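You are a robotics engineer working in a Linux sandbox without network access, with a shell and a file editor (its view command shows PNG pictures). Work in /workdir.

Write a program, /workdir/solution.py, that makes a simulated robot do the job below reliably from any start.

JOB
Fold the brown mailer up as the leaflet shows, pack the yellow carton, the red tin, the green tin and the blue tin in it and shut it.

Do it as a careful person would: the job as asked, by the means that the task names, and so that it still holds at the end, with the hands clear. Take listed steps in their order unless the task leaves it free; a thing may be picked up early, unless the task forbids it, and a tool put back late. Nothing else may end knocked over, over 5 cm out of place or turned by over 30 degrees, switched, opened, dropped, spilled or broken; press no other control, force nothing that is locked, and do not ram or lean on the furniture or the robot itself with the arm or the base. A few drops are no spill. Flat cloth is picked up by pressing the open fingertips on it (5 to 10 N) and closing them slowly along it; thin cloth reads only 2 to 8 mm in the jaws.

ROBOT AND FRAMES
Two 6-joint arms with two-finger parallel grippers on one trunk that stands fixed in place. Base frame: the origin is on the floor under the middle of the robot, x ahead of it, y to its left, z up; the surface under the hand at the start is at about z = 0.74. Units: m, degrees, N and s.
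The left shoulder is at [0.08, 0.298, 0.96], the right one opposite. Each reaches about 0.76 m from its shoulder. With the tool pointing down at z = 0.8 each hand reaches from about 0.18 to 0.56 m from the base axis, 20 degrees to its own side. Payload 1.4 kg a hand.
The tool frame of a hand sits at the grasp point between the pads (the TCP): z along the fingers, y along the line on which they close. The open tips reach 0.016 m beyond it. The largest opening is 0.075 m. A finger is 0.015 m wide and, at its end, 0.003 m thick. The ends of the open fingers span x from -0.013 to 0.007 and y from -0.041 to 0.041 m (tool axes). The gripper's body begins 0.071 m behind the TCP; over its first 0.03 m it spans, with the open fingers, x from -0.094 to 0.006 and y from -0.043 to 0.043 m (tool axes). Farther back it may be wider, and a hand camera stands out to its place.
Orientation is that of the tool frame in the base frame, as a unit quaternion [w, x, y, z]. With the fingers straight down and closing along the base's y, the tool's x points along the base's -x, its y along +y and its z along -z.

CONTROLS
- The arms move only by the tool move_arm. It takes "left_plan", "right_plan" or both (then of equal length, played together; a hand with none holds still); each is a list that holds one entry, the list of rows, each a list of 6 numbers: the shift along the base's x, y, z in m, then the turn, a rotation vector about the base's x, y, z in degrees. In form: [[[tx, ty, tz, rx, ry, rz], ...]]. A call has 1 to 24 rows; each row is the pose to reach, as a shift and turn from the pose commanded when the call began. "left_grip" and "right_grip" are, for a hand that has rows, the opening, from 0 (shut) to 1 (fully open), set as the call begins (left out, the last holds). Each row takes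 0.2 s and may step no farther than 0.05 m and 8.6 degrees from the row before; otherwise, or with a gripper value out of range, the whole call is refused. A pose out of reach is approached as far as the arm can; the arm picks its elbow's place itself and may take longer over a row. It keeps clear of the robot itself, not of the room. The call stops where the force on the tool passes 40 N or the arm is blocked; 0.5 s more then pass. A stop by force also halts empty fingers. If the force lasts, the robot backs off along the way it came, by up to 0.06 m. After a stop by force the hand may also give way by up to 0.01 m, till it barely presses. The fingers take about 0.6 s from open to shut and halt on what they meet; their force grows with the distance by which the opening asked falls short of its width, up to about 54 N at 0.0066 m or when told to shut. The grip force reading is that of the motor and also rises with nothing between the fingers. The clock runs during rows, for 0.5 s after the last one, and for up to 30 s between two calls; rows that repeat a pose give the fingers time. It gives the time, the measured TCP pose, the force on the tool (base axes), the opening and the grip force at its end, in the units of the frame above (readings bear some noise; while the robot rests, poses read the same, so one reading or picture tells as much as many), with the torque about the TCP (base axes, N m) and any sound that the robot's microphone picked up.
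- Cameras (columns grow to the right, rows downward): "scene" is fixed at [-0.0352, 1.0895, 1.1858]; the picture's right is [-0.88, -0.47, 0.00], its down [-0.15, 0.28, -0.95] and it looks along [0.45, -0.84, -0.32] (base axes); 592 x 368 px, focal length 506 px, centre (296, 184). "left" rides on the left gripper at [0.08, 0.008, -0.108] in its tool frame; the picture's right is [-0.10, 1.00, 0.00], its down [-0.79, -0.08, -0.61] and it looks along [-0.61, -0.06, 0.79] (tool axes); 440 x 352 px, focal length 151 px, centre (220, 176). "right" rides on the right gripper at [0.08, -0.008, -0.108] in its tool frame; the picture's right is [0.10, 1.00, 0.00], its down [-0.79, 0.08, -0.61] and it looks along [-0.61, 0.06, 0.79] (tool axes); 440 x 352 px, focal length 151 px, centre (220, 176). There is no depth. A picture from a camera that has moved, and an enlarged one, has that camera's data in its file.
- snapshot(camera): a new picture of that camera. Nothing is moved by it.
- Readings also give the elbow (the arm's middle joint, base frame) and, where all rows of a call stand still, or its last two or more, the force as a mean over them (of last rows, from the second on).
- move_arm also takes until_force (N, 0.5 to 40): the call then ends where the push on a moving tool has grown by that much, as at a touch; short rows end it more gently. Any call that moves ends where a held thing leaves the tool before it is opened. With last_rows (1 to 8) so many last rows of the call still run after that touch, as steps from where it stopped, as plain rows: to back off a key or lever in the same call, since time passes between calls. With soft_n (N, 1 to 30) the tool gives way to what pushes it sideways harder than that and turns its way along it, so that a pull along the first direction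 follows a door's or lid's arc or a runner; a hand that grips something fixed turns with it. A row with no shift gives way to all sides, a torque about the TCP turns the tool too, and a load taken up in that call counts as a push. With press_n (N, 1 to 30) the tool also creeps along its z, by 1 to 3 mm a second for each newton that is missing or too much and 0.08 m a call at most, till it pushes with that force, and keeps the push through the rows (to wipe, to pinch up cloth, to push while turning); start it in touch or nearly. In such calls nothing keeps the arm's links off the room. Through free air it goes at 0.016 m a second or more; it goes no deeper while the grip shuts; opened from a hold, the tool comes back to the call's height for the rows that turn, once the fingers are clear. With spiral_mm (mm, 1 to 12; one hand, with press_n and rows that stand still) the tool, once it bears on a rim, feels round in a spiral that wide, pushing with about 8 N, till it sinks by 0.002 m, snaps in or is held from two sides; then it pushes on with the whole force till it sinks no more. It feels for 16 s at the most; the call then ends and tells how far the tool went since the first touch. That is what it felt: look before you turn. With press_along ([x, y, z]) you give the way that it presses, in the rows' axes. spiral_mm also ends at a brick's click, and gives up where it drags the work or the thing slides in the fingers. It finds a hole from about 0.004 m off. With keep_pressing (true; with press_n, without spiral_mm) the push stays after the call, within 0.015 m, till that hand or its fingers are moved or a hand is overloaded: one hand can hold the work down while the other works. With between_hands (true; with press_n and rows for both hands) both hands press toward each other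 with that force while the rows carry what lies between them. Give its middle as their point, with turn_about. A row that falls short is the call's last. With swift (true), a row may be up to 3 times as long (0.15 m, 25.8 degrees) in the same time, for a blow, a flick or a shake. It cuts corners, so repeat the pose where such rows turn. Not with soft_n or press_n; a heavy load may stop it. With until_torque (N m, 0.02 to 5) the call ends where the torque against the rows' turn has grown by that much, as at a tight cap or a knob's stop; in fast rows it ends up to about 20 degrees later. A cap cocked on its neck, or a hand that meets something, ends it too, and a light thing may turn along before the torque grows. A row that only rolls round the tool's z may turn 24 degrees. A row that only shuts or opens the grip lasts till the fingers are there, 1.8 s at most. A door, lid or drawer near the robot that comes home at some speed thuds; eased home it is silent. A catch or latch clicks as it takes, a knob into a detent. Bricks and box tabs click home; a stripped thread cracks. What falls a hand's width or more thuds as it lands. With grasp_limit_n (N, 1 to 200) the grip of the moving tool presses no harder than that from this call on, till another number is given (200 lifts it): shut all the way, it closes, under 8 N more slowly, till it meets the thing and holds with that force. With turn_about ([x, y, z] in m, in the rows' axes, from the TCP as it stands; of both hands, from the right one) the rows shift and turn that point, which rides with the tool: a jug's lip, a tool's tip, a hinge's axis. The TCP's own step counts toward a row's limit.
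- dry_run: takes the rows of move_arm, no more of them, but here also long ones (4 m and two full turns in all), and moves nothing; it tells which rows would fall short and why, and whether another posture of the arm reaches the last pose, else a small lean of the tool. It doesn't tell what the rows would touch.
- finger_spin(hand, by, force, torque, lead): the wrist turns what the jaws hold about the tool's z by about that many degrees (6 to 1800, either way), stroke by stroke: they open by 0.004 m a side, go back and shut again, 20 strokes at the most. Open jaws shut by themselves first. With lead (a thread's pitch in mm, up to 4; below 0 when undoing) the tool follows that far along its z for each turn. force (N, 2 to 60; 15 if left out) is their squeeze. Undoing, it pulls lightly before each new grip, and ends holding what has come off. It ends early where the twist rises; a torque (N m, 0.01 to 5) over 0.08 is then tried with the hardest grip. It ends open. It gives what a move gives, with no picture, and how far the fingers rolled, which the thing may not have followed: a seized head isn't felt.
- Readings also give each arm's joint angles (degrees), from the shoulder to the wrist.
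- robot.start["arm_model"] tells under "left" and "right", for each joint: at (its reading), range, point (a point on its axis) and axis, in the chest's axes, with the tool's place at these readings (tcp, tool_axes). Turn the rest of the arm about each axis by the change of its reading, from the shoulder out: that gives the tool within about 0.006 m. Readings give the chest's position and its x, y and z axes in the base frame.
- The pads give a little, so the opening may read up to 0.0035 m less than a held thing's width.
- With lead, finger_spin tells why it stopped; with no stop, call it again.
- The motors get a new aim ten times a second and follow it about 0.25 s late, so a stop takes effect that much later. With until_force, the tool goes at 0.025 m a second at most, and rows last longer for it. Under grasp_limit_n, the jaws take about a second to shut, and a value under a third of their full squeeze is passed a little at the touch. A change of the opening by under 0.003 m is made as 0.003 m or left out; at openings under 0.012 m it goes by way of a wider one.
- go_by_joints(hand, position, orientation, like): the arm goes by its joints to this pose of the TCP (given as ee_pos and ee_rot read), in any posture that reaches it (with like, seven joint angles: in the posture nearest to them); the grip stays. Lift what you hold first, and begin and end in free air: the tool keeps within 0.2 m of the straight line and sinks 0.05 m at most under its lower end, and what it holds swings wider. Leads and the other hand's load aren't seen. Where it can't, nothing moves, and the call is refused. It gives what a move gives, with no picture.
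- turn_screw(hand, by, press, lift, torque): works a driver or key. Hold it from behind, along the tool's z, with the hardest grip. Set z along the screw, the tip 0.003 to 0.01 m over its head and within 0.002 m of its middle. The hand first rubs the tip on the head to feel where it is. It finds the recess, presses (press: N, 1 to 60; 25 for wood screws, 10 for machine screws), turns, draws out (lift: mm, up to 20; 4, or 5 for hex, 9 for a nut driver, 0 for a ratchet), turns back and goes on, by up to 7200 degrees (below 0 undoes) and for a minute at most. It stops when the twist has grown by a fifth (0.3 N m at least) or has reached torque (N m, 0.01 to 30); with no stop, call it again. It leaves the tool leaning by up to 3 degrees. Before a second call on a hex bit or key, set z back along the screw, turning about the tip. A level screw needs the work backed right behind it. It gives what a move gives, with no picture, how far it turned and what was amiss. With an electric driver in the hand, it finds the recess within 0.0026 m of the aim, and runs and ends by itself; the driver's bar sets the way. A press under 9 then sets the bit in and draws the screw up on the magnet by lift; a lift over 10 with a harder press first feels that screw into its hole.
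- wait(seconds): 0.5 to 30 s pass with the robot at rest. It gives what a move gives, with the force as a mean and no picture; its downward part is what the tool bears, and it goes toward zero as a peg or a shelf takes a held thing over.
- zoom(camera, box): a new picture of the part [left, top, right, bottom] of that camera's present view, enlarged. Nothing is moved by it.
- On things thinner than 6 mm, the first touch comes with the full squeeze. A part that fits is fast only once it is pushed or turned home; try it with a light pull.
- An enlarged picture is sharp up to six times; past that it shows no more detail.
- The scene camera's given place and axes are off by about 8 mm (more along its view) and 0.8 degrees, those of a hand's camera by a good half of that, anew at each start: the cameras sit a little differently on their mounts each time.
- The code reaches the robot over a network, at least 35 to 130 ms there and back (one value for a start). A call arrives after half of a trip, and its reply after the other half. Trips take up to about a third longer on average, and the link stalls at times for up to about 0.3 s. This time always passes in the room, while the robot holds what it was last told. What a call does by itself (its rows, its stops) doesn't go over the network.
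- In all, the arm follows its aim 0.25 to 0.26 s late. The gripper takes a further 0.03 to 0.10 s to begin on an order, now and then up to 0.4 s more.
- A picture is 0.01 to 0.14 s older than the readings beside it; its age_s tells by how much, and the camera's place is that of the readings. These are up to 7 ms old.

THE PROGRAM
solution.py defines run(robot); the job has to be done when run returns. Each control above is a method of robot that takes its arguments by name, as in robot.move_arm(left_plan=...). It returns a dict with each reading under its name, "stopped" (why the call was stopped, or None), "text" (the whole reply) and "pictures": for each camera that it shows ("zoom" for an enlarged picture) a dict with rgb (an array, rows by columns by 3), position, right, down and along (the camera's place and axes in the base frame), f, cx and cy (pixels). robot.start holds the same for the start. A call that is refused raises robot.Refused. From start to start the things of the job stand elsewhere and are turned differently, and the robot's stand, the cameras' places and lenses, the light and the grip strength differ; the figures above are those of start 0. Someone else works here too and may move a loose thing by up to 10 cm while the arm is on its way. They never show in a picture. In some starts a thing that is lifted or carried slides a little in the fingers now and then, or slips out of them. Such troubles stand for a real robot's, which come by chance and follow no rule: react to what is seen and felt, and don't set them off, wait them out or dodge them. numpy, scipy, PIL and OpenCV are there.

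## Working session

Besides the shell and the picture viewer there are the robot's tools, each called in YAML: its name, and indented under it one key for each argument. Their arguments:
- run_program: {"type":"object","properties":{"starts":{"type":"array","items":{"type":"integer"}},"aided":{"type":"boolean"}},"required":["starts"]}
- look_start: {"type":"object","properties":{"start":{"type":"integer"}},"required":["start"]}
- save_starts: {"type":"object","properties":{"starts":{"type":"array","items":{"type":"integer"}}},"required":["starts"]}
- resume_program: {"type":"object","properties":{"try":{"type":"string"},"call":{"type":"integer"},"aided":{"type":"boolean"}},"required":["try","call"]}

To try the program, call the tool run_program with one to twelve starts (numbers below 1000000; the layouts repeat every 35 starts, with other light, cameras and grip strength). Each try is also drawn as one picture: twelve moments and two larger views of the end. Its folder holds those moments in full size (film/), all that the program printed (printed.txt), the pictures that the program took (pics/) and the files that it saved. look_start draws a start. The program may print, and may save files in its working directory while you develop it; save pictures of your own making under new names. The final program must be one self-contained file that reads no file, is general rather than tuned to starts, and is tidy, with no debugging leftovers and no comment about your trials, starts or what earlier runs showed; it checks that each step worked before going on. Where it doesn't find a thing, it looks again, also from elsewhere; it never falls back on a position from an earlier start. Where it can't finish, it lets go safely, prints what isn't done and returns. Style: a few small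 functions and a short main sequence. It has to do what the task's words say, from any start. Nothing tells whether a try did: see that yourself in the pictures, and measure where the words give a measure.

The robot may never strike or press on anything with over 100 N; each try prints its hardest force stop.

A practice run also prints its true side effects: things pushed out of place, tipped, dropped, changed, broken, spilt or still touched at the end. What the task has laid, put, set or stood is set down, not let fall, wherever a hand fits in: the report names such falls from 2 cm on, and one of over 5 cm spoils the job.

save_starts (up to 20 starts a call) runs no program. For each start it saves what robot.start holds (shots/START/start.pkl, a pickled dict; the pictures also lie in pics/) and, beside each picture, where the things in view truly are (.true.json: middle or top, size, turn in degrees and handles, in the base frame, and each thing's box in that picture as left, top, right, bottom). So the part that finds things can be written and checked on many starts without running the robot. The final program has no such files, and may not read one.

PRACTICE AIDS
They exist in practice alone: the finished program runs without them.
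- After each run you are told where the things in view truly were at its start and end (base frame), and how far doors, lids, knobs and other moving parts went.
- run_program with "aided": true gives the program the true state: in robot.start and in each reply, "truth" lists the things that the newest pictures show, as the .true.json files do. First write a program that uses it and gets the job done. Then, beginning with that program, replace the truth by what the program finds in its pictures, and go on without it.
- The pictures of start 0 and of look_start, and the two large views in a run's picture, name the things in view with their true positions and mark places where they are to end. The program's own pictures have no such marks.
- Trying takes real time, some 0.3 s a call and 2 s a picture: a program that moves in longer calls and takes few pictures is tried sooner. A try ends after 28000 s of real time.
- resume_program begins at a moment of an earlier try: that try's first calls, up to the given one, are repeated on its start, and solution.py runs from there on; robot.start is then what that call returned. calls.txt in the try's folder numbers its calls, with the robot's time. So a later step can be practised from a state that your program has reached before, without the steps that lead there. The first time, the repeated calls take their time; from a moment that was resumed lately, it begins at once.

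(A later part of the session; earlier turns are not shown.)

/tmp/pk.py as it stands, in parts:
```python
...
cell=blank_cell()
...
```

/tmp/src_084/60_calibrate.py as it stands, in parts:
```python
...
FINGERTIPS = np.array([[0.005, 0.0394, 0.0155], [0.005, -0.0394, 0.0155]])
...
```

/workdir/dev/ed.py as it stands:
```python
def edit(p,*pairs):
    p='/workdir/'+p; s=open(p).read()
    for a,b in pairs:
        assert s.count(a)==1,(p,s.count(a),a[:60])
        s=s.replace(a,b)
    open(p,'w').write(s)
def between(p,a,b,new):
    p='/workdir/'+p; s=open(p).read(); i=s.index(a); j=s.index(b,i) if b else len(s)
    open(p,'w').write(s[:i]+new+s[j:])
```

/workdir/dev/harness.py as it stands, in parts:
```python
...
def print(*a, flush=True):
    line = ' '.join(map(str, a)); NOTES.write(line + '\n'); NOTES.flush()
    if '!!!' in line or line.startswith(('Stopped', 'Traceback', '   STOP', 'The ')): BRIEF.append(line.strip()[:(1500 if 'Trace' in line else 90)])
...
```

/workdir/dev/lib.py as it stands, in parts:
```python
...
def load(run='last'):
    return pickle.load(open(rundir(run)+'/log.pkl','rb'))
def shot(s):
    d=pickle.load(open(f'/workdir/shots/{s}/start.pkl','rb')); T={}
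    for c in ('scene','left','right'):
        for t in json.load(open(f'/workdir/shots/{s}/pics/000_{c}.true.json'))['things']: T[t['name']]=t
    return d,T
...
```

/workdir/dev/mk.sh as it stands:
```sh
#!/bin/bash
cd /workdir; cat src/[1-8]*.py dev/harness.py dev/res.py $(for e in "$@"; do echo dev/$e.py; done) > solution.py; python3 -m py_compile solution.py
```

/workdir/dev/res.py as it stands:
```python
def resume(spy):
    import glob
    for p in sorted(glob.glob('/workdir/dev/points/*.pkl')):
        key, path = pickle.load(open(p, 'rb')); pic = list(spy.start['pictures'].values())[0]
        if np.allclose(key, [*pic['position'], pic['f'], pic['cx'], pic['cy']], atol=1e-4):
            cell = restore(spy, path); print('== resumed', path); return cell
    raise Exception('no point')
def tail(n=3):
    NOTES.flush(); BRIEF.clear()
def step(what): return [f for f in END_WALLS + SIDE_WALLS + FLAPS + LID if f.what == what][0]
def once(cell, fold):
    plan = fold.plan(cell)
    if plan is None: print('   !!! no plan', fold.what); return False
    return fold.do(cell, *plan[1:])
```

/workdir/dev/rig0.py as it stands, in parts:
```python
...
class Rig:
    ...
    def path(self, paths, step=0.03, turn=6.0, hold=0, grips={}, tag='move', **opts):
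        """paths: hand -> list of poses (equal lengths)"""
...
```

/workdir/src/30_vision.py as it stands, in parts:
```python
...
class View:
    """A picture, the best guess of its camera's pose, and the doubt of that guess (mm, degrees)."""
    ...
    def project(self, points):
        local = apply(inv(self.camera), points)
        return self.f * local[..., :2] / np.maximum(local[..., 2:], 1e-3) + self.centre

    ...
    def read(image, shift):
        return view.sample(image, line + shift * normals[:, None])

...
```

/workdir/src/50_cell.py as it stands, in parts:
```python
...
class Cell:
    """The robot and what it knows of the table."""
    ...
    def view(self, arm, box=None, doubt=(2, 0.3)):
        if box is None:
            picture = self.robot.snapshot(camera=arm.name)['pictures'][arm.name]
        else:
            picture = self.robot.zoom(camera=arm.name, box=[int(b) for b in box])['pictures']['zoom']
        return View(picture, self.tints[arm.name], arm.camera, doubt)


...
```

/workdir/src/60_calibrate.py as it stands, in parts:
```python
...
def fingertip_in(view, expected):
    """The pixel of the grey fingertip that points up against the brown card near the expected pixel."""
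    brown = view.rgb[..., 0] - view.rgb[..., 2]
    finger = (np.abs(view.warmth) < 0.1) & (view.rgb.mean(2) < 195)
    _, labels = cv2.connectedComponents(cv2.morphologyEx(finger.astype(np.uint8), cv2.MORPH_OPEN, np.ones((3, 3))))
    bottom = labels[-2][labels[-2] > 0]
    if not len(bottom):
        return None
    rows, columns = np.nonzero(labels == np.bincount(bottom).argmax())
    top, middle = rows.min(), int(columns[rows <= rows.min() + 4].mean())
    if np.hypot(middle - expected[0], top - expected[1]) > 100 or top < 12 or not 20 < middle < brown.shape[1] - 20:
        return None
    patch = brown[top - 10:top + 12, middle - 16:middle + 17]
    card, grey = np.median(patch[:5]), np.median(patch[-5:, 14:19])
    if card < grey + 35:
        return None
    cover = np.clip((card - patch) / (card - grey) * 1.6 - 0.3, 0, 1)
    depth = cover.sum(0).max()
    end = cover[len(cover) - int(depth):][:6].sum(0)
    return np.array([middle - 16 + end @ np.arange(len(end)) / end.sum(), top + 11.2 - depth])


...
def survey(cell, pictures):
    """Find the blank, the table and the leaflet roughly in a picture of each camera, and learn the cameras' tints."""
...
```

View /tmp/a.png

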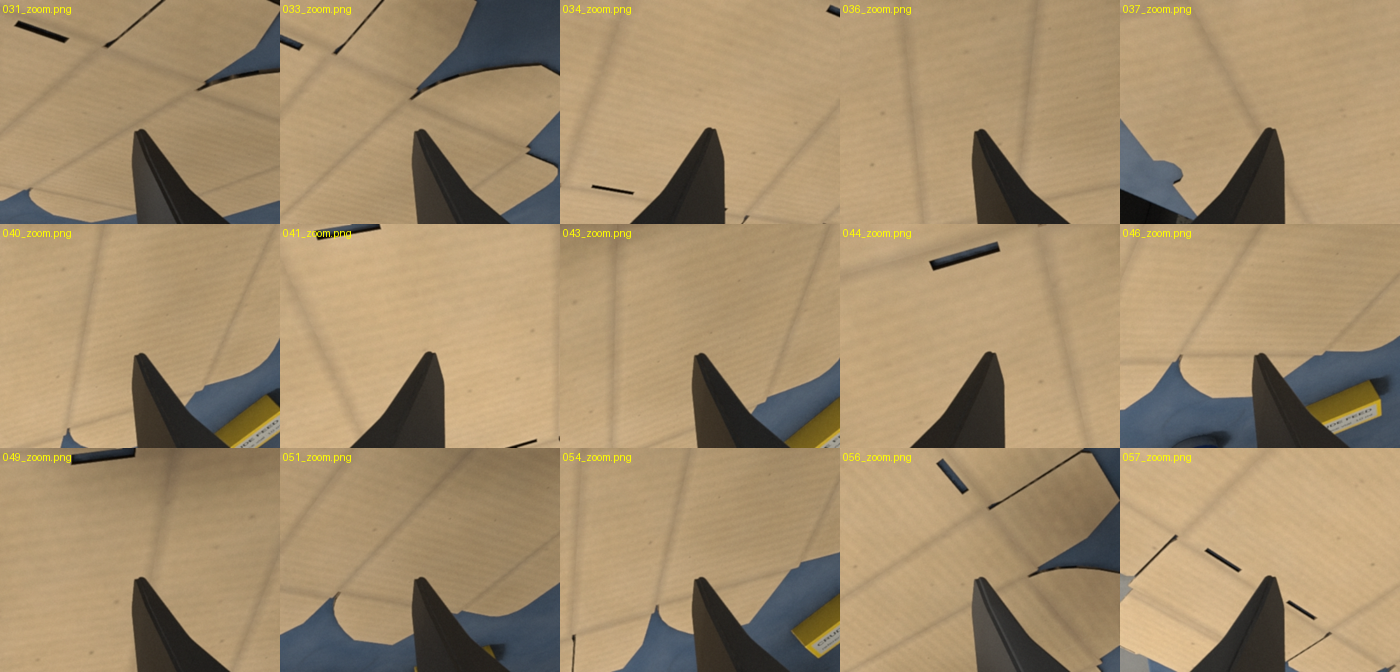

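```bash
cd /workdir && cat runs/091_start39/pics/031_zoom.json; echo; cat runs/091_start39/pics/000_left.json; cat > /tmp/tips.py <<'E'
exec(open('/workdir/dev/lib.py').read())
import types
old=fingertip_in
def new(view, expected):
    brown = view.rgb[..., 0] - view.rgb[..., 2]
    finger = (view.warmth > -0.1) & (brown < 0.4 * np.percentile(brown, 70)) & (view.rgb.mean(2) < 195)
    _, labels = cv2.connectedComponents(cv2.morphologyEx(finger.astype(np.uint8), cv2.MORPH_OPEN, np.ones((3, 3))))
    bottom = labels[-2][labels[-2] > 0]
    if not len(bottom):
        return None
    rows, columns = np.nonzero(labels == np.bincount(bottom).argmax())
    top, middle = rows.min(), int(columns[rows <= rows.min() + 4].mean())
    if np.hypot(middle - expected[0], top - expected[1]) > 100 or top < 12 or not 20 < middle < brown.shape[1] - 20:
        return None
    patch = brown[top - 10:top + 12, middle - 16:middle + 17]
    card, grey = np.median(patch[:5]), np.median(patch[-5:, 14:19])
    if card < grey + 35:
        return None
    cover = np.clip((card - patch) / (card - grey) * 1.6 - 0.3, 0, 1)
    depth = cover.sum(0).max()
    end = cover[len(cover) - int(depth):][:6].sum(0)
    return np.array([middle - 16 + end @ np.arange(len(end)) / end.sum(), top + 11.2 - depth])
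def new5(view, expected):
    return eval('1') and NEW5(view, expected)
import inspect
for run in sorted(glob.glob('/workdir/runs/091_*')+glob.glob('/workdir/runs/085_*')+glob.glob('/workdir/runs/084_*')):
    s=int(run.split('start')[1]); 
    if not os.path.exists(f'/workdir/shots/{s}'): continue
    d,_=shot(s); cell=Cell(types.SimpleNamespace(start=d)); survey(cell,d['pictures'])
    L=[e for e in pickle.load(open(run+'/log.pkl','rb')) if e['name'] in('zoom','snapshot') ]
    fs=sorted(glob.glob(run+'/pics/*.png'),key=lambda f:int(os.path.basename(f).split('_')[0]))[3:]
    res={}
    for e,f in zip(L,fs):
        if e['n']>130: break
        if e['name']=='zoom' and e['kw']['camera']!='scene' and e['kw']['box'][2]-e['kw']['box'][0]==80 and 'pic' in e:
            pic=dict(e['pic'],rgb=np.array(Image.open(f).convert('RGB'))); h=e['kw']['camera']
            v=View(pic,cell.tints[h]); arm=cell.arms[h]; v.camera=arm.mount
            tip=min(FINGERTIPS,key=lambda t:np.linalg.norm(v.project(t)-[220,176]))
            res.setdefault((h[0],int(np.sign(tip[1]))),[]).append((old(v,v.project(tip)),new(v,v.project(tip))))
    out=[]
    for k,r in res.items():
        o=[a for a,b in r if a is not None]; n=[b for a,b in r if b is not None]
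        out.append(f'{len(o)}/{len(n)}/{len(r)} sp{np.ptp(n,0).max() if n else -1:.1f} d{np.abs(np.median(o,0)-np.median(n,0)).max() if o and n else -1:.1f}')
    print(os.path.basename(run),out,flush=True)
E
python3 /tmp/tips.py
```

```text
{"position": [0.5246, 0.2467, 0.8954], "right": [0.9848, -0.1432, -0.0984], "down": [0.0418, -0.3542, 0.9342], "along": [-0.1687, -0.9241, -0.3429], "f": 831.5, "cx": -5.5, "cy": 291.5, "age_s": 0.029}
{"position": [0.2292, 0.1354, 1.0602], "right": [0.1009, 0.9949, -0.0024], "down": [0.7913, -0.0788, 0.6064], "along": [0.6031, -0.0631, -0.7952], "f": 151.2, "cx": 220.0, "cy": 176.0, "age_s": 0.017}084_start12 ['2/2/3 sp0.1 d0.0', '2/2/2 sp0.1 d0.0', '2/5/5 sp0.4 d0.1', '2/2/2 sp0.1 d0.0']
084_start2 ['6/6/6 sp0.4 d0.0', '4/5/6 sp0.9 d0.5', '2/2/2 sp0.3 d0.0', '2/2/2 sp0.2 d0.0']
084_start3 ['3/3/3 sp5.4 d0.0', '2/2/2 sp5.2 d1.6', '2/2/2 sp0.1 d0.0', '2/2/2 sp0.1 d0.0']
084_start5 ['8/9/9 sp71.8 d0.0', '8/8/8 sp0.5 d0.0', '2/2/2 sp0.4 d0.0', '2/2/2 sp0.1 d0.0']
084_start7 ['2/2/2 sp0.2 d0.0', '2/2/2 sp0.3 d0.0', '2/2/2 sp0.1 d0.0', '2/2/2 sp2.0 d0.1']
084_start8 ['4/6/6 sp0.4 d0.0', '2/4/4 sp0.4 d0.2', '2/2/2 sp0.2 d0.0', '2/1/2 sp0.0 d0.1']
085_start0 ['2/2/2 sp0.1 d0.0', '2/2/2 sp0.0 d0.0', '2/2/2 sp0.1 d0.0', '2/2/2 sp0.1 d0.0']
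085_start1 ['2/2/2 sp0.1 d0.0', '1/2/2 sp0.1 d0.1', '3/5/5 sp4.7 d0.2', '3/4/4 sp0.3 d0.0']
085_start10 ['3/3/3 sp0.2 d0.1', '2/2/3 sp0.3 d0.0', '2/2/2 sp0.2 d0.0', '2/2/2 sp0.2 d0.0']
085_start11 ['3/3/3 sp0.2 d0.0', '3/3/3 sp0.1 d0.0', '2/2/2 sp0.2 d0.0', '2/2/2 sp0.0 d0.0']
085_start13 ['3/3/3 sp0.2 d0.1', '3/3/3 sp0.5 d0.0', '2/2/2 sp0.2 d0.0', '2/2/2 sp0.1 d0.0']
085_start14 ['2/2/2 sp0.1 d0.0', '2/2/2 sp0.1 d0.0', '2/3/3 sp0.1 d0.0', '2/2/2 sp0.3 d0.0']
085_start15 ['2/2/2 sp0.1 d0.0', '2/2/2 sp0.2 d0.0', '2/2/3 sp0.1 d0.0', '2/2/3 sp0.3 d0.0']
085_start16 ['2/2/2 sp0.1 d0.5', '2/2/2 sp0.3 d0.0', '2/2/2 sp0.4 d0.1', '2/2/2 sp4.6 d0.1']
085_start17 ['2/2/2 sp0.2 d0.0', '2/2/2 sp0.0 d0.0', '2/2/2 sp0.2 d0.0', '2/2/2 sp0.0 d0.0']
085_start4 ['2/2/2 sp0.1 d0.0', '2/2/2 sp0.1 d0.0', '2/2/2 sp0.1 d0.0', '2/2/2 sp0.1 d0.0']
085_start6 ['2/2/2 sp0.1 d0.0', '2/2/2 sp0.1 d0.0', '2/2/2 sp0.1 d0.0', '2/1/3 sp0.0 d0.1']
085_start9 ['2/2/2 sp0.3 d0.0', '2/2/2 sp0.2 d0.0', '2/2/2 sp0.3 d0.0', '2/2/2 sp0.0 d0.0']
091_start13 ['3/3/3 sp0.2 d0.0', '3/3/3 sp0.5 d0.0', '2/2/2 sp0.4 d0.0', '2/2/2 sp0.2 d0.0']
091_start14 ['2/2/2 sp0.2 d0.0', '2/2/2 sp0.0 d0.0', '2/3/3 sp0.2 d0.1', '2/2/2 sp0.2 d0.0']
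091_start16 ['2/2/2 sp0.1 d0.6', '2/2/2 sp0.4 d0.0', '3/3/3 sp1.1 d0.0', '3/3/3 sp5.9 d0.0']
091_start18 ['2/2/2 sp0.1 d0.0', '2/2/2 sp0.2 d0.0', '2/2/2 sp0.3 d0.0', '2/2/2 sp0.1 d0.0']
091_start19 ['2/2/2 sp0.2 d0.0', '2/2/2 sp0.3 d0.0', '2/2/2 sp0.2 d0.0', '2/2/2 sp0.1 d0.0']
091_start35 ['2/2/2 sp0.1 d0.0', '2/2/2 sp0.2 d0.0', '2/2/2 sp0.4 d0.0', '2/2/2 sp0.0 d0.0']
091_start36 []
091_start37 ['2/2/2 sp0.1 d0.0', '2/2/2 sp0.0 d0.0', '2/2/2 sp0.4 d0.0', '2/2/2 sp0.1 d0.0']
091_start38 ['2/2/2 sp0.1 d0.0', '2/2/2 sp0.2 d0.0', '4/4/4 sp0.5 d0.0', '2/2/2 sp0.3 d0.0']
091_start39 ['7/14/15 sp0.4 d0.0', '3/7/7 sp0.3 d0.1', '2/2/2 sp0.1 d0.0', '2/2/2 sp0.1 d0.0']
091_start40 ['2/2/2 sp0.5 d0.0', '2/2/2 sp0.2 d0.0', '3/3/3 sp0.1 d0.0', '3/3/3 sp68.3 d5.7']
091_start41 ['3/3/3 sp2.0 d0.0', '2/3/3 sp0.4 d0.1', '3/3/4 sp0.4 d0.0', '3/3/3 sp0.2 d0.0']
```

```bash
cd /workdir && sed -i 's/(brown < 0.4 \* np.percentile(brown, 70))/(brown < 0.3 * np.percentile(brown, 70))/; s/MORPH_OPEN, np.ones((3, 3))/MORPH_OPEN, np.ones((5, 5))/' /tmp/tips.py && python3 /tmp/tips.py | grep -v "\['2/2/2 sp0.. d0.0', '2/2/2 sp0.. d0.0', '2/2/2 sp0.. d0.0', '2/2/2 sp0.. d0.0'\]"
```

```text
084_start12 ['2/2/3 sp0.1 d0.0', '2/2/2 sp0.1 d0.0', '2/5/5 sp0.4 d0.1', '2/2/2 sp0.1 d0.0']
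084_start2 ['6/6/6 sp0.4 d0.0', '4/5/6 sp0.9 d0.5', '2/2/2 sp0.3 d0.0', '2/2/2 sp0.3 d0.0']
084_start3 ['3/3/3 sp5.4 d0.0', '2/2/2 sp5.2 d1.6', '2/2/2 sp0.1 d0.0', '2/2/2 sp0.1 d0.0']
084_start5 ['8/9/9 sp15.6 d0.0', '8/8/8 sp0.4 d0.0', '2/2/2 sp0.4 d0.0', '2/2/2 sp0.1 d0.0']
084_start7 ['2/2/2 sp0.2 d0.0', '2/2/2 sp0.3 d0.0', '2/2/2 sp0.1 d0.0', '2/2/2 sp2.0 d0.1']
084_start8 ['4/6/6 sp0.4 d0.0', '2/4/4 sp0.5 d0.2', '2/2/2 sp0.3 d0.0', '2/2/2 sp0.2 d0.0']
085_start1 ['2/2/2 sp0.1 d0.0', '1/2/2 sp0.1 d0.1', '3/5/5 sp4.7 d0.2', '3/4/4 sp0.3 d0.0']
085_start10 ['3/3/3 sp0.2 d0.0', '2/2/3 sp0.3 d0.0', '2/2/2 sp0.2 d0.0', '2/2/2 sp0.2 d0.0']
085_start11 ['3/3/3 sp0.2 d0.0', '3/3/3 sp0.1 d0.0', '2/2/2 sp0.2 d0.0', '2/2/2 sp0.0 d0.0']
085_start13 ['3/3/3 sp0.2 d0.1', '3/3/3 sp0.5 d0.0', '2/2/2 sp0.2 d0.0', '2/2/2 sp0.1 d0.0']
085_start14 ['2/2/2 sp0.1 d0.0', '2/2/2 sp0.1 d0.0', '2/3/3 sp0.1 d0.0', '2/2/2 sp0.3 d0.1']
085_start15 ['2/2/2 sp0.1 d0.0', '2/2/2 sp0.2 d0.0', '2/2/3 sp0.1 d0.0', '2/2/3 sp0.3 d0.0']
085_start16 ['2/2/2 sp0.1 d0.5', '2/2/2 sp0.3 d0.0', '2/2/2 sp0.4 d0.1', '2/2/2 sp4.3 d0.0']
085_start6 ['2/2/2 sp0.1 d0.0', '2/2/2 sp0.1 d0.0', '2/2/2 sp0.1 d0.0', '2/2/3 sp0.2 d0.0']
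091_start13 ['3/3/3 sp0.2 d0.0', '3/3/3 sp0.5 d0.0', '2/2/2 sp0.4 d0.0', '2/2/2 sp0.2 d0.0']
091_start14 ['2/2/2 sp0.2 d0.0', '2/2/2 sp0.0 d0.0', '2/3/3 sp0.2 d0.1', '2/2/2 sp0.2 d0.0']
091_start16 ['2/2/2 sp0.1 d0.6', '2/2/2 sp0.4 d0.0', '3/3/3 sp1.1 d0.0', '3/3/3 sp5.9 d0.0']
091_start36 []
091_start38 ['2/2/2 sp0.1 d0.0', '2/2/2 sp0.2 d0.0', '4/4/4 sp0.5 d0.0', '2/2/2 sp0.3 d0.0']
091_start39 ['7/14/15 sp0.4 d0.0', '3/7/7 sp0.3 d0.1', '2/2/2 sp0.1 d0.0', '2/2/2 sp0.1 d0.0']
091_start40 ['2/2/2 sp0.5 d0.0', '2/2/2 sp0.2 d0.0', '3/3/3 sp0.1 d0.0', '3/3/3 sp4.7 d0.0']
091_start41 ['3/3/3 sp1.1 d0.0', '2/3/3 sp0.4 d0.1', '3/3/4 sp0.4 d0.0', '3/3/3 sp0.2 d0.0']
```

```bash
cd /workdir && python3 - <<'E'
exec(open('dev/ed.py').read())
edit('src/60_calibrate.py',("finger = (np.abs(view.warmth) < 0.1) & (view.rgb.mean(2) < 195)","finger = (view.warmth > -0.1) & (brown < 0.3 * np.percentile(brown, 70)) & (view.rgb.mean(2) < 195)"),
("MORPH_OPEN, np.ones((3, 3))","MORPH_OPEN, np.ones((5, 5))"))
E
cat dev/over.py; grep -h 'inspect<do.* [LR]W=' runs/091_*/notes.txt runs/085*/notes.txt | grep -o ' [LR]W=[0-9]*([0-9]*)' | awk -F'[=()]' '$3>80 {d=$2-$3; if (d<-8||d>8) print $0}' | sort | uniq -c | sort -k2 | awk '{printf "%s ", $0}'
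```

```text
"""over.py run n [cols w]: the three views of the look that ended at call n, with the model's edges (from the next logged state)."""
exec(open('/workdir/dev/lib.py').read())
run=sys.argv[1]; ns=[int(a) for a in sys.argv[2].split(',')]
L=[e for e in load(run) if e['r'].get('truth') is not None or 'pic' in e]; L=[e for e in load(run) if e['name'] in('zoom','snapshot')]
fs=sorted([f for f in glob.glob(rundir(run)+'/pics/*.png') if not os.path.basename(f).startswith('000_')],key=lambda f:int(os.path.basename(f).split('_')[0]))[-len(L):]
rows=[]
for n in ns:
    row=[]
    nxt=[e for e in L if e['n']>n and 'mailer' in e]
    for e,f in zip(L,fs):
        if n-3<e['n']<=n:
            M=Mailer(*(nxt[0] if nxt else e)['mailer']); rgb=np.array(Image.open(f).convert('RGB')); k=2 if rgb.shape[1]<500 else 1.5
            v=View(e['pic']|{'rgb':rgb},e['cams'][e['kw']['camera']]); im=cv2.resize(rgb,None,fx=k,fy=k,interpolation=cv2.INTER_CUBIC)
            pts,nor,pan=outline_in(v,M)
            for p in (v.project(pts)+0.5)*k: cv2.circle(im,(int(p[0]),int(p[1])),1,(255,0,0),-1)
            c=((v.project(M.place[:3,3]+0.08*Z)+0.5)*k).astype(int); x0=np.clip(c[0]-260,0,im.shape[1]-520); y0=np.clip(c[1]-230,0,im.shape[0]-460)
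            row.append(im[y0:y0+460,x0:x0+520])
    rows.append(np.hstack(row))
Image.fromarray(np.vstack(rows)).save('/tmp/a.png')
      1  LW=64(93)       1  LW=65(91)       1  LW=75(89)       1  LW=76(92)       9  LW=83(94)       1  LW=87(98)       4  LW=89(100)       1  LW=89(101)       1  LW=89(98)       1  LW=90(101)       1  LW=92(101)       1  RW=71(91)       1  RW=72(91)       2  RW=74(91)       1  RW=77(91)       1  RW=79(91)       1  RW=80(92) 
```

```bash
cd /workdir && sed -i "s/v=View(e\['pic'\]|{'rgb':rgb},e\['cams'\]/v=View(e['pic']|{'rgb':rgb},Tint(),e['cams']/" dev/over.py && python3 dev/over.py 091_start16 1215,1259
```

```text
(no output)
```

View /tmp/a.png

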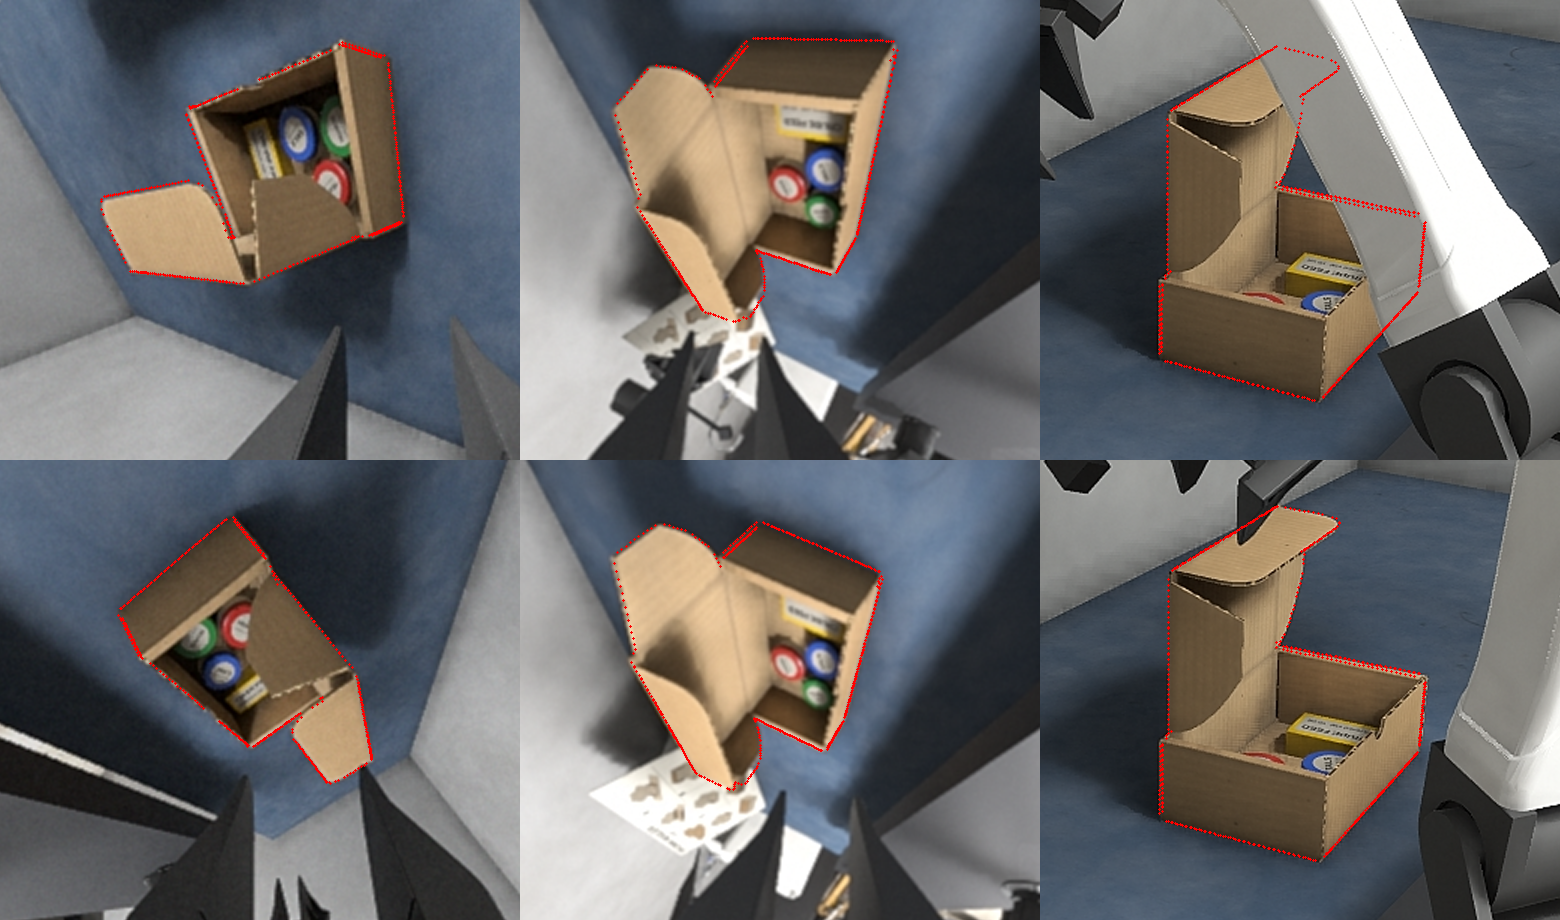

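```bash
cd /workdir && (V=1 python3 dev/smoke.py 39 > /tmp/s1.txt 2>&1 & V=1 python3 dev/smoke.py 41 > /tmp/s2.txt 2>&1; wait); tail -5 /tmp/s1.txt /tmp/s2.txt; dev/mk.sh full
```

```text
tail: option used in invalid context -- 5
```

```bash
cd /workdir && tail -n 5 /tmp/s1.txt; tail -n 5 /tmp/s2.txt
```

```text
39 789 calls 110 s: bring[ 390. -100.  -42.], put 12, put 12, purw r4, puf r9, fufw l6/9, ll r12/7, fubw r12/5, srw r10/5, bring[390. -70.   1.], puli l5, puri r5, tilbe l7/5, tilfe l9/4, tirbe r5/7, tirfe r9/2, dewu r12, rls l-7/1, rols l-3/1, tirbe r9/4, tirfe r8/1, rrs r-6/2, rors r-3/4, put 8, put 8, put 3, put 0, bring[360. -70.   0.], ft l12/3, ct l11, flw l9/3, frw r12/5, bring[360. -30. -40.], sl r10
41 828 calls 113 s: bring[ 390. -100.  -42.], put 12, put 12, put 12, put 12, purw r4, puf r9, fufw l6/9, ll r12/7, fubw r12/5, srw r10/5, bring[390. -70.   1.], puli l5, puri r5, tilbe l7/5, tilfe l9/4, tirbe r5/7, tirfe r9/2, dewu r12, rls l-7/1, rols l-3/1, tirbe r9/4, tirfe r8/1, rrs r-6/2, rors r-3/4, put 8, put 8, put 3, put -0, bring[360. -70.   0.], ft l12/3, ct l11, flw l9/3, frw r12/5, bring[360. -30. -40.], sl r10
```

run_program:
  starts: [16,13,19,36,39,41,42,71,105,155,145,7]
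  aided: true

```text
start 16: the program ran to its end; ended at 2564 s after 1475 calls; force stops 3, the hardest at 40 N; side effects: none; picture: runs/096_start16/film.png
truly, at the start (base frame, m): brown mailer middle [0.273, 0.024, 0.741], turned -109.0 degrees; yellow carton middle [0.391, -0.291, 0.751], turned 123.0 degrees; brown mailer inside top [0.277, 0.023, 0.743], turned -109.0 degrees; red tin middle [0.209, 0.271, 0.75], turned -143.0 degrees; green tin middle [0.327, 0.313, 0.75], turned -129.0 degrees; blue tin middle [0.492, -0.257, 0.75], turned 37.0 degrees; brown mailer left wall top middle [0.33, 0.186, 0.741], turned to 0.0 degrees (shut 90.0, open 0.0); brown mailer left inner wall middle [0.342, 0.22, 0.741], turned to 0.0 degrees (shut 90.0, open 0.0); brown mailer left outer wall middle [0.318, 0.152, 0.741], turned to 0.0 degrees (shut 90.0, open 0.0); brown mailer left back ear middle [0.406, 0.114, 0.741], turned to 0.0 degrees (shut 90.0, open 0.0); brown mailer right back ear middle [0.321, -0.129, 0.741], turned to 0.0 degrees (shut 90.0, open 0.0); brown mailer left front ear middle [0.226, 0.177, 0.741], turned to -0.0 degrees (shut 90.0, open 0.0); brown mailer right outer wall middle [0.228, -0.104, 0.741], turned to 0.0 degrees (shut 90.0, open 0.0); brown mailer right lid wing middle [0.417, -0.149, 0.741], turned to 0.0 degrees (shut 90.0, open 0.0); brown mailer back wall middle [0.365, -0.008, 0.741], turned to -0.0 degrees (shut 90.0, open 0.0); brown mailer right wall top middle [0.216, -0.138, 0.741], turned to 0.0 degrees (shut 90.0, open 0.0)
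truly, at the end (base frame, m): brown mailer middle [0.368, -0.018, 0.741], turned -129.0 degrees; brown mailer left wall top middle [0.431, 0.06, 0.806], turned to 92.1 degrees (shut 90.0, open 0.0); brown mailer right wall top middle [0.306, -0.096, 0.806], turned to 92.7 degrees (shut 90.0, open 0.0); brown mailer left front ear middle [0.403, 0.082, 0.773], turned to 89.6 degrees (shut 90.0, open 0.0); brown mailer right lid wing middle [0.311, -0.09, 0.78], turned to 90.9 degrees (shut 90.0, open 0.0); brown mailer left lid wing middle [0.425, 0.053, 0.78], turned to 92.5 degrees (shut 90.0, open 0.0); brown mailer left outer wall middle [0.433, 0.063, 0.774], turned to 89.6 degrees (shut 90.0, open 0.0); brown mailer right outer wall middle [0.303, -0.099, 0.774], turned to 89.6 degrees (shut 90.0, open 0.0); brown mailer right inner wall middle [0.308, -0.093, 0.774], turned to 86.6 degrees (shut 90.0, open 0.0); brown mailer left inner wall middle [0.429, 0.057, 0.774], turned to 87.2 degrees (shut 90.0, open 0.0); brown mailer back wall middle [0.418, -0.058, 0.774], turned to 91.2 degrees (shut 90.0, open 0.0); brown mailer lid middle [0.369, -0.018, 0.804], turned to 90.9 degrees (shut 90.0, open 0.0); brown mailer front wall middle [0.318, 0.022, 0.774], turned to 89.2 degrees (shut 90.0, open 0.0); brown mailer tuck flap middle [0.32, 0.02, 0.773], turned to 88.7 degrees (shut 90.0, open 0.0); leaflet middle [0.572, 0.411, 0.873], turned -80.0 degrees
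truly, parts that move: brown mailer left wall top turns from 90 (shut) to 0 (open) degrees: 0 at the start, -0.6 to 96.4 on the way, 92.1 at the end; brown mailer left inner wall turns from 90 (shut) to 0 (open) degrees: 0 at the start, -0.1 to 110.3 on the way, 87.2 at the end; brown mailer left outer wall turns from 90 (shut) to 0 (open) degrees: 0 at the start, -0.2 to 90.4 on the way, 89.6 at the end; brown mailer left back ear turns from 90 (shut) to 0 (open) degrees: 0 at the start, -33.4 to 149.6 on the way, 89.6 at the end; brown mailer right back ear turns from 90 (shut) to 0 (open) degrees: 0 at the start, -33.4 to 154.8 on the way, 89.6 at the end; brown mailer left front ear turns from 90 (shut) to 0 (open) degrees: -0 at the start, -64.9 to 150 on the way, 89.6 at the end; brown mailer right outer wall turns from 90 (shut) to 0 (open) degrees: 0 at the start, -0.2 to 90.4 on the way, 89.6 at the end; brown mailer right lid wing turns from 90 (shut) to 0 (open) degrees: 0 at the start, -24.4 to 152.9 on the way, 90.9 at the end
STOP 322 stopped in row 2 (right hand): the force on the tool passed its limit at 40 N (th
!!! withdraw left Failed('a hand bumped into something')
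!!! NOT DONE fold up the front wall 330
STOP 359 stopped in row 2 (right hand): the force on the tool passed its limit at 40 N (th
!!! withdraw left Failed('a hand bumped into something')
!!! NOT DONE fold up the front wall 369
!!! no plan
!!! NOT DONE fold the left wing 1345
end 1475 real 1905 cpu 198

start 13: the program ran to its end; ended at 2511 s after 1411 calls; force stops 0; side effects: none; picture: runs/096_start13/film.png
truly, at the start (base frame, m): brown mailer middle [0.27, 0.081, 0.741], turned -102.0 degrees; yellow carton middle [0.552, -0.126, 0.751], turned 24.0 degrees; brown mailer inside top [0.274, 0.08, 0.743], turned -102.0 degrees; red tin middle [0.342, 0.406, 0.75], turned -31.0 degrees; green tin middle [0.445, 0.379, 0.75], turned 160.0 degrees; blue tin middle [0.306, -0.299, 0.75], turned 116.0 degrees; brown mailer left wall top middle [0.307, 0.249, 0.741], turned to 0.0 degrees (shut 90.0, open 0.0); brown mailer left inner wall middle [0.314, 0.284, 0.741], turned to 0.0 degrees (shut 90.0, open 0.0); brown mailer left outer wall middle [0.299, 0.214, 0.741], turned to 0.0 degrees (shut 90.0, open 0.0); brown mailer left front ear middle [0.204, 0.227, 0.741], turned to -0.0 degrees (shut 90.0, open 0.0); brown mailer left back ear middle [0.39, 0.186, 0.741], turned to 0.0 degrees (shut 90.0, open 0.0); brown mailer front wall middle [0.176, 0.102, 0.741], turned to 0.0 degrees (shut 90.0, open 0.0); brown mailer back wall middle [0.364, 0.06, 0.741], turned to -0.0 degrees (shut 90.0, open 0.0); brown mailer left lid wing middle [0.483, 0.153, 0.741], turned to 0.0 degrees (shut 90.0, open 0.0); brown mailer lid middle [0.457, 0.04, 0.741], turned to -0.0 degrees (shut 90.0, open 0.0); brown mailer right outer wall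 middle [0.241, -0.052, 0.741], turned to 0.0 degrees (shut 90.0, open 0.0)
truly, at the end (base frame, m): brown mailer middle [0.361, -0.022, 0.741], turned -130.0 degrees; brown mailer left wall top middle [0.425, 0.055, 0.806], turned to 90.6 degrees (shut 90.0, open 0.0); brown mailer left lid wing middle [0.418, 0.047, 0.78], turned to 95.1 degrees (shut 90.0, open 0.0); brown mailer left outer wall middle [0.427, 0.057, 0.774], turned to 89.6 degrees (shut 90.0, open 0.0); brown mailer left inner wall middle [0.423, 0.052, 0.774], turned to 88.8 degrees (shut 90.0, open 0.0); brown mailer right wall top middle [0.297, -0.099, 0.806], turned to 93.0 degrees (shut 90.0, open 0.0); brown mailer lid middle [0.361, -0.022, 0.804], turned to 90.9 degrees (shut 90.0, open 0.0); brown mailer right lid wing middle [0.303, -0.092, 0.78], turned to 93.3 degrees (shut 90.0, open 0.0); brown mailer right outer wall middle [0.295, -0.102, 0.774], turned to 89.6 degrees (shut 90.0, open 0.0); brown mailer right inner wall middle [0.299, -0.096, 0.774], turned to 86.3 degrees (shut 90.0, open 0.0); brown mailer front wall middle [0.311, 0.019, 0.774], turned to 89.2 degrees (shut 90.0, open 0.0); brown mailer tuck flap middle [0.314, 0.017, 0.773], turned to 88.7 degrees (shut 90.0, open 0.0); brown mailer back wall middle [0.409, -0.063, 0.774], turned to 91.2 degrees (shut 90.0, open 0.0); leaflet middle [0.613, 0.488, 0.873], turned -85.0 degrees
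truly, parts that move: brown mailer left wall top turns from 90 (shut) to 0 (open) degrees: 0 at the start, -2.6 to 92.7 on the way, 90.6 at the end; brown mailer left inner wall turns from 90 (shut) to 0 (open) degrees: 0 at the start, -0.1 to 108.6 on the way, 88.8 at the end; brown mailer left outer wall turns from 90 (shut) to 0 (open) degrees: 0 at the start, -0.2 to 91.5 on the way, 89.6 at the end; brown mailer left front ear turns from 90 (shut) to 0 (open) degrees: -0 at the start, -53.6 to 151.8 on the way, 89.6 at the end; brown mailer left back ear turns from 90 (shut) to 0 (open) degrees: 0 at the start, -13 to 155.4 on the way, 89.6 at the end; brown mailer front wall turns from 90 (shut) to 0 (open) degrees: 0 at the start, 0 to 153.4 on the way, 89.2 at the end; brown mailer back wall turns from 90 (shut) to 0 (open) degrees: -0 at the start, -0.2 to 147.2 on the way, 91.2 at the end; brown mailer left lid wing turns from 90 (shut) to 0 (open) degrees: 0 at the start, 0 to 159.9 on the way, 95.1 at the end
!!! NOT DONE pry up the front 274
!!! NOT DONE fold up the back wall 405
end 1411 real 1885 cpu 187

start 19: the program ran to its end; ended at 2833 s after 1510 calls; force stops 0; side effects: none; picture: runs/096_start19/film.png
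truly, at the start (base frame, m): brown mailer middle [0.439, -0.025, 0.741], turned -106.0 degrees; yellow carton middle [0.516, -0.301, 0.751], turned 102.0 degrees; brown mailer inside top [0.443, -0.026, 0.743], turned -106.0 degrees; red tin middle [0.448, 0.313, 0.75], turned 35.0 degrees; green tin middle [0.438, 0.482, 0.75], turned -42.0 degrees; blue tin middle [0.317, -0.322, 0.75], turned 8.0 degrees; brown mailer right front ear middle [0.313, -0.123, 0.741], turned to -0.0 degrees (shut 90.0, open 0.0); brown mailer right outer wall middle [0.402, -0.156, 0.741], turned to 0.0 degrees (shut 90.0, open 0.0); brown mailer right wall top middle [0.393, -0.19, 0.741], turned to 0.0 degrees (shut 90.0, open 0.0); brown mailer left front ear middle [0.382, 0.125, 0.741], turned to -0.0 degrees (shut 90.0, open 0.0); brown mailer right inner wall middle [0.383, -0.224, 0.741], turned to 0.0 degrees (shut 90.0, open 0.0); brown mailer front wall middle [0.347, 0.001, 0.741], turned to 0.0 degrees (shut 90.0, open 0.0); brown mailer left outer wall middle [0.476, 0.106, 0.741], turned to 0.0 degrees (shut 90.0, open 0.0); brown mailer right back ear middle [0.496, -0.175, 0.741], turned to 0.0 degrees (shut 90.0, open 0.0); brown mailer left wall top middle [0.486, 0.141, 0.741], turned to 0.0 degrees (shut 90.0, open 0.0); brown mailer left inner wall middle [0.495, 0.175, 0.741], turned to 0.0 degrees (shut 90.0, open 0.0)
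truly, at the end (base frame, m): green tin middle [0.369, 0.046, 0.753], turned -77.0 degrees; brown mailer left front ear middle [0.392, 0.073, 0.773], turned to 89.6 degrees (shut 90.0, open 0.0); brown mailer right wall top middle [0.287, -0.101, 0.806], turned to 91.9 degrees (shut 90.0, open 0.0); brown mailer tuck flap middle [0.308, 0.013, 0.808], turned to 101.3 degrees (shut 90.0, open 0.0); brown mailer left wall top middle [0.418, 0.05, 0.806], turned to 91.7 degrees (shut 90.0, open 0.0); brown mailer left lid wing middle [0.409, 0.046, 0.798], turned to 92.4 degrees (shut 90.0, open 0.0); brown mailer right outer wall middle [0.285, -0.104, 0.774], turned to 89.6 degrees (shut 90.0, open 0.0); brown mailer front wall middle [0.304, 0.016, 0.774], turned to 90.0 degrees (shut 90.0, open 0.0); brown mailer left outer wall middle [0.42, 0.053, 0.774], turned to 89.6 degrees (shut 90.0, open 0.0); brown mailer lid middle [0.354, -0.027, 0.822], turned to 74.8 degrees (shut 90.0, open 0.0); brown mailer back wall middle [0.401, -0.067, 0.774], turned to 91.2 degrees (shut 90.0, open 0.0)
truly, parts that move: brown mailer right front ear turns from 90 (shut) to 0 (open) degrees: -0 at the start, -28.5 to 150.3 on the way, 89.6 at the end; brown mailer right outer wall turns from 90 (shut) to 0 (open) degrees: 0 at the start, -0.2 to 90.4 on the way, 89.6 at the end; brown mailer right wall top turns from 90 (shut) to 0 (open) degrees: 0 at the start, -2.9 to 99.3 on the way, 91.9 at the end; brown mailer left front ear turns from 90 (shut) to 0 (open) degrees: -0 at the start, -52.4 to 149.9 on the way, 89.6 at the end; brown mailer right inner wall turns from 90 (shut) to 0 (open) degrees: 0 at the start, -0.1 to 108.6 on the way, 87.5 at the end; brown mailer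 front wall turns from 90 (shut) to 0 (open) degrees: 0 at the start, 0 to 153.1 on the way, 90 at the end; brown mailer left outer wall turns from 90 (shut) to 0 (open) degrees: 0 at the start, -0.2 to 90.4 on the way, 89.6 at the end; brown mailer right back ear turns from 90 (shut) to 0 (open) degrees: 0 at the start, -36.2 to 154.4 on the way, 89.6 at the end
!!! NOT DONE shut the lid 1416
!!! NOT DONE shut the lid 1435
!!! NOT DONE shut the lid 1454
!!! NOT DONE shut the lid 1471
!!! NOT DONE shut the lid 1488
!!! NOT DONE shut the lid 1508
Stopped, as the hands did not manage to shut the lid. Not done: shutting it.
!!! back_off 1508 Failed('the hands did not manage to shut the lid')
end 1510 real 2046 cpu 199

start 36: the program ran to its end; ended at 2334 s after 1310 calls; force stops 0; side effects: none; picture: runs/096_start36/film.png
truly, at the start (base frame, m): brown mailer middle [0.426, 0.153, 0.741], turned -103.0 degrees; yellow carton middle [0.611, -0.138, 0.751], turned -60.0 degrees; brown mailer inside top [0.43, 0.152, 0.743], turned -103.0 degrees; red tin middle [0.585, 0.323, 0.75], turned -95.0 degrees; green tin middle [0.581, 0.423, 0.75], turned -136.0 degrees; blue tin middle [0.497, -0.311, 0.75], turned -94.0 degrees; brown mailer front wall middle [0.332, 0.176, 0.741], turned to 0.0 degrees (shut 90.0, open 0.0); brown mailer left front ear middle [0.363, 0.3, 0.741], turned to -0.0 degrees (shut 90.0, open 0.0); brown mailer left outer wall middle [0.457, 0.286, 0.741], turned to 0.0 degrees (shut 90.0, open 0.0); brown mailer left wall top middle [0.465, 0.32, 0.741], turned to 0.0 degrees (shut 90.0, open 0.0); brown mailer back wall middle [0.52, 0.131, 0.741], turned to -0.0 degrees (shut 90.0, open 0.0); brown mailer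 left inner wall middle [0.474, 0.355, 0.741], turned to 0.0 degrees (shut 90.0, open 0.0); brown mailer left back ear middle [0.548, 0.256, 0.741], turned to 0.0 degrees (shut 90.0, open 0.0); brown mailer right front ear middle [0.303, 0.05, 0.741], turned to -0.0 degrees (shut 90.0, open 0.0); brown mailer right outer wall middle [0.394, 0.021, 0.741], turned to 0.0 degrees (shut 90.0, open 0.0); brown mailer right wall top middle [0.386, -0.014, 0.741], turned to 0.0 degrees (shut 90.0, open 0.0)
truly, at the end (base frame, m): brown mailer middle [0.361, -0.028, 0.741], turned -131.0 degrees; brown mailer left wall top middle [0.426, 0.048, 0.807], turned to 88.2 degrees (shut 90.0, open 0.0); brown mailer left lid wing middle [0.42, 0.041, 0.78], turned to 92.4 degrees (shut 90.0, open 0.0); brown mailer left outer wall middle [0.429, 0.05, 0.774], turned to 89.6 degrees (shut 90.0, open 0.0); brown mailer left inner wall middle [0.424, 0.045, 0.775], turned to 91.1 degrees (shut 90.0, open 0.0); brown mailer right wall top middle [0.296, -0.104, 0.806], turned to 92.5 degrees (shut 90.0, open 0.0); brown mailer lid middle [0.361, -0.028, 0.804], turned to 90.9 degrees (shut 90.0, open 0.0); brown mailer right lid wing middle [0.301, -0.098, 0.78], turned to 90.0 degrees (shut 90.0, open 0.0); brown mailer right outer wall middle [0.294, -0.107, 0.774], turned to 89.6 degrees (shut 90.0, open 0.0); brown mailer right inner wall middle [0.298, -0.101, 0.774], turned to 86.9 degrees (shut 90.0, open 0.0); brown mailer front wall middle [0.312, 0.014, 0.774], turned to 89.2 degrees (shut 90.0, open 0.0); brown mailer tuck flap middle [0.314, 0.012, 0.773], turned to 88.7 degrees (shut 90.0, open 0.0); brown mailer back wall middle [0.409, -0.069, 0.774], turned to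 91.2 degrees (shut 90.0, open 0.0)
truly, parts that move: brown mailer front wall turns from 90 (shut) to 0 (open) degrees: 0 at the start, 0 to 151.1 on the way, 89.2 at the end; brown mailer left front ear turns from 90 (shut) to 0 (open) degrees: -0 at the start, -45.2 to 148 on the way, 89.6 at the end; brown mailer left outer wall turns from 90 (shut) to 0 (open) degrees: 0 at the start, -0.2 to 90.4 on the way, 89.6 at the end; brown mailer left wall top turns from 90 (shut) to 0 (open) degrees: 0 at the start, -3 to 91.3 on the way, 88.2 at the end; brown mailer back wall turns from 90 (shut) to 0 (open) degrees: -0 at the start, -0.2 to 149.4 on the way, 91.2 at the end; brown mailer left inner wall turns from 90 (shut) to 0 (open) degrees: 0 at the start, 0 to 111.5 on the way, 91.1 at the end; brown mailer left back ear turns from 90 (shut) to 0 (open) degrees: 0 at the start, -34.4 to 147.4 on the way, 89.6 at the end; brown mailer right front ear turns from 90 (shut) to 0 (open) degrees: -0 at the start, -24 to 147.2 on the way, 89.6 at the end
!!! NOT DONE roll over the left side 773
end 1310 real 1794 cpu 182

start 39: the program ran to its end; ended at 2438 s after 1360 calls; force stops 0; side effects: none; picture: runs/096_start39/film.png
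truly, at the start (base frame, m): brown mailer middle [0.424, -0.016, 0.741], turned -122.0 degrees; yellow carton middle [0.609, -0.336, 0.751], turned 12.0 degrees; brown mailer inside top [0.428, -0.018, 0.743], turned -122.0 degrees; red tin middle [0.519, 0.417, 0.75], turned 119.0 degrees; green tin middle [0.523, 0.294, 0.75], turned 30.0 degrees; blue tin middle [0.473, -0.329, 0.75], turned 128.0 degrees; brown mailer right wall top middle [0.332, -0.161, 0.741], turned to 0.0 degrees (shut 90.0, open 0.0); brown mailer right outer wall middle [0.351, -0.131, 0.741], turned to 0.0 degrees (shut 90.0, open 0.0); brown mailer right inner wall middle [0.313, -0.191, 0.741], turned to 0.0 degrees (shut 90.0, open 0.0); brown mailer right back ear middle [0.436, -0.176, 0.741], turned to 0.0 degrees (shut 90.0, open 0.0); brown mailer front wall middle [0.343, 0.036, 0.741], turned to 0.0 degrees (shut 90.0, open 0.0); brown mailer left front ear middle [0.413, 0.144, 0.741], turned to -0.0 degrees (shut 90.0, open 0.0); brown mailer right front ear middle [0.275, -0.074, 0.741], turned to -0.0 degrees (shut 90.0, open 0.0); brown mailer back wall middle [0.506, -0.068, 0.741], turned to -0.0 degrees (shut 90.0, open 0.0); brown mailer right lid wing middle [0.525, -0.217, 0.741], turned to 0.0 degrees (shut 90.0, open 0.0); brown mailer left outer wall middle [0.497, 0.099, 0.741], turned to 0.0 degrees (shut 90.0, open 0.0)
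truly, at the end (base frame, m): brown mailer middle [0.34, -0.022, 0.741], turned -130.0 degrees; brown mailer left wall top middle [0.405, 0.055, 0.806], turned to 91.4 degrees (shut 90.0, open 0.0); brown mailer left lid wing middle [0.398, 0.047, 0.78], turned to 95.2 degrees (shut 90.0, open 0.0); brown mailer left outer wall middle [0.407, 0.057, 0.774], turned to 89.6 degrees (shut 90.0, open 0.0); brown mailer left inner wall middle [0.402, 0.052, 0.774], turned to 87.9 degrees (shut 90.0, open 0.0); brown mailer right wall top middle [0.276, -0.099, 0.806], turned to 92.2 degrees (shut 90.0, open 0.0); brown mailer lid middle [0.34, -0.022, 0.804], turned to 90.9 degrees (shut 90.0, open 0.0); brown mailer front wall middle [0.291, 0.019, 0.774], turned to 89.2 degrees (shut 90.0, open 0.0); brown mailer right lid wing middle [0.282, -0.092, 0.78], turned to 92.2 degrees (shut 90.0, open 0.0); brown mailer tuck flap middle [0.293, 0.017, 0.773], turned to 88.7 degrees (shut 90.0, open 0.0); brown mailer right outer wall middle [0.274, -0.102, 0.774], turned to 89.6 degrees (shut 90.0, open 0.0); brown mailer right inner wall middle [0.278, -0.096, 0.774], turned to 87.2 degrees (shut 90.0, open 0.0); brown mailer back wall middle [0.389, -0.063, 0.774], turned to 91.2 degrees (shut 90.0, open 0.0)
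truly, parts that move: brown mailer right wall top turns from 90 (shut) to 0 (open) degrees: 0 at the start, -0.2 to 99.3 on the way, 92.2 at the end; brown mailer right outer wall turns from 90 (shut) to 0 (open) degrees: 0 at the start, -0.2 to 90.4 on the way, 89.6 at the end; brown mailer right inner wall turns from 90 (shut) to 0 (open) degrees: 0 at the start, -0.1 to 108 on the way, 87.2 at the end; brown mailer right back ear turns from 90 (shut) to 0 (open) degrees: 0 at the start, -27.8 to 154.2 on the way, 89.6 at the end; brown mailer front wall turns from 90 (shut) to 0 (open) degrees: 0 at the start, 0 to 152.3 on the way, 89.2 at the end; brown mailer left front ear turns from 90 (shut) to 0 (open) degrees: -0 at the start, -49.5 to 151.3 on the way, 89.6 at the end; brown mailer right front ear turns from 90 (shut) to 0 (open) degrees: -0 at the start, -26.9 to 150.5 on the way, 89.6 at the end; brown mailer back wall turns from 90 (shut) to 0 (open) degrees: -0 at the start, -0.4 to 148 on the way, 91.2 at the end
!!! NOT DONE fold the left wing 1112
!!! NOT DONE fold the left wing 1179
end 1360 real 2111 cpu 304

start 41: the program ran to its end; ended at 2368 s after 1344 calls; force stops 0; side effects: none; picture: runs/096_start41/film.png
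truly, at the start (base frame, m): brown mailer middle [0.442, -0.016, 0.741], turned -81.0 degrees; yellow carton middle [0.637, -0.343, 0.751], turned -27.0 degrees; brown mailer inside top [0.446, -0.015, 0.743], turned -81.0 degrees; red tin middle [0.516, 0.26, 0.75], turned 91.0 degrees; green tin middle [0.558, 0.176, 0.75], turned -49.0 degrees; blue tin middle [0.351, -0.37, 0.75], turned 139.0 degrees; brown mailer left front ear middle [0.327, 0.096, 0.741], turned to -0.0 degrees (shut 90.0, open 0.0); brown mailer left outer wall middle [0.42, 0.118, 0.741], turned to 0.0 degrees (shut 90.0, open 0.0); brown mailer left wall top middle [0.414, 0.154, 0.741], turned to 0.0 degrees (shut 90.0, open 0.0); brown mailer front wall middle [0.347, -0.032, 0.741], turned to 0.0 degrees (shut 90.0, open 0.0); brown mailer left inner wall middle [0.408, 0.188, 0.741], turned to 0.0 degrees (shut 90.0, open 0.0); brown mailer right front ear middle [0.369, -0.158, 0.741], turned to -0.0 degrees (shut 90.0, open 0.0); brown mailer left back ear middle [0.515, 0.126, 0.741], turned to 0.0 degrees (shut 90.0, open 0.0); brown mailer right outer wall middle [0.464, -0.15, 0.741], turned to 0.0 degrees (shut 90.0, open 0.0); brown mailer right wall top middle [0.47, -0.186, 0.741], turned to 0.0 degrees (shut 90.0, open 0.0); brown mailer back wall middle [0.537, 0.0, 0.741], turned to -0.0 degrees (shut 90.0, open 0.0)
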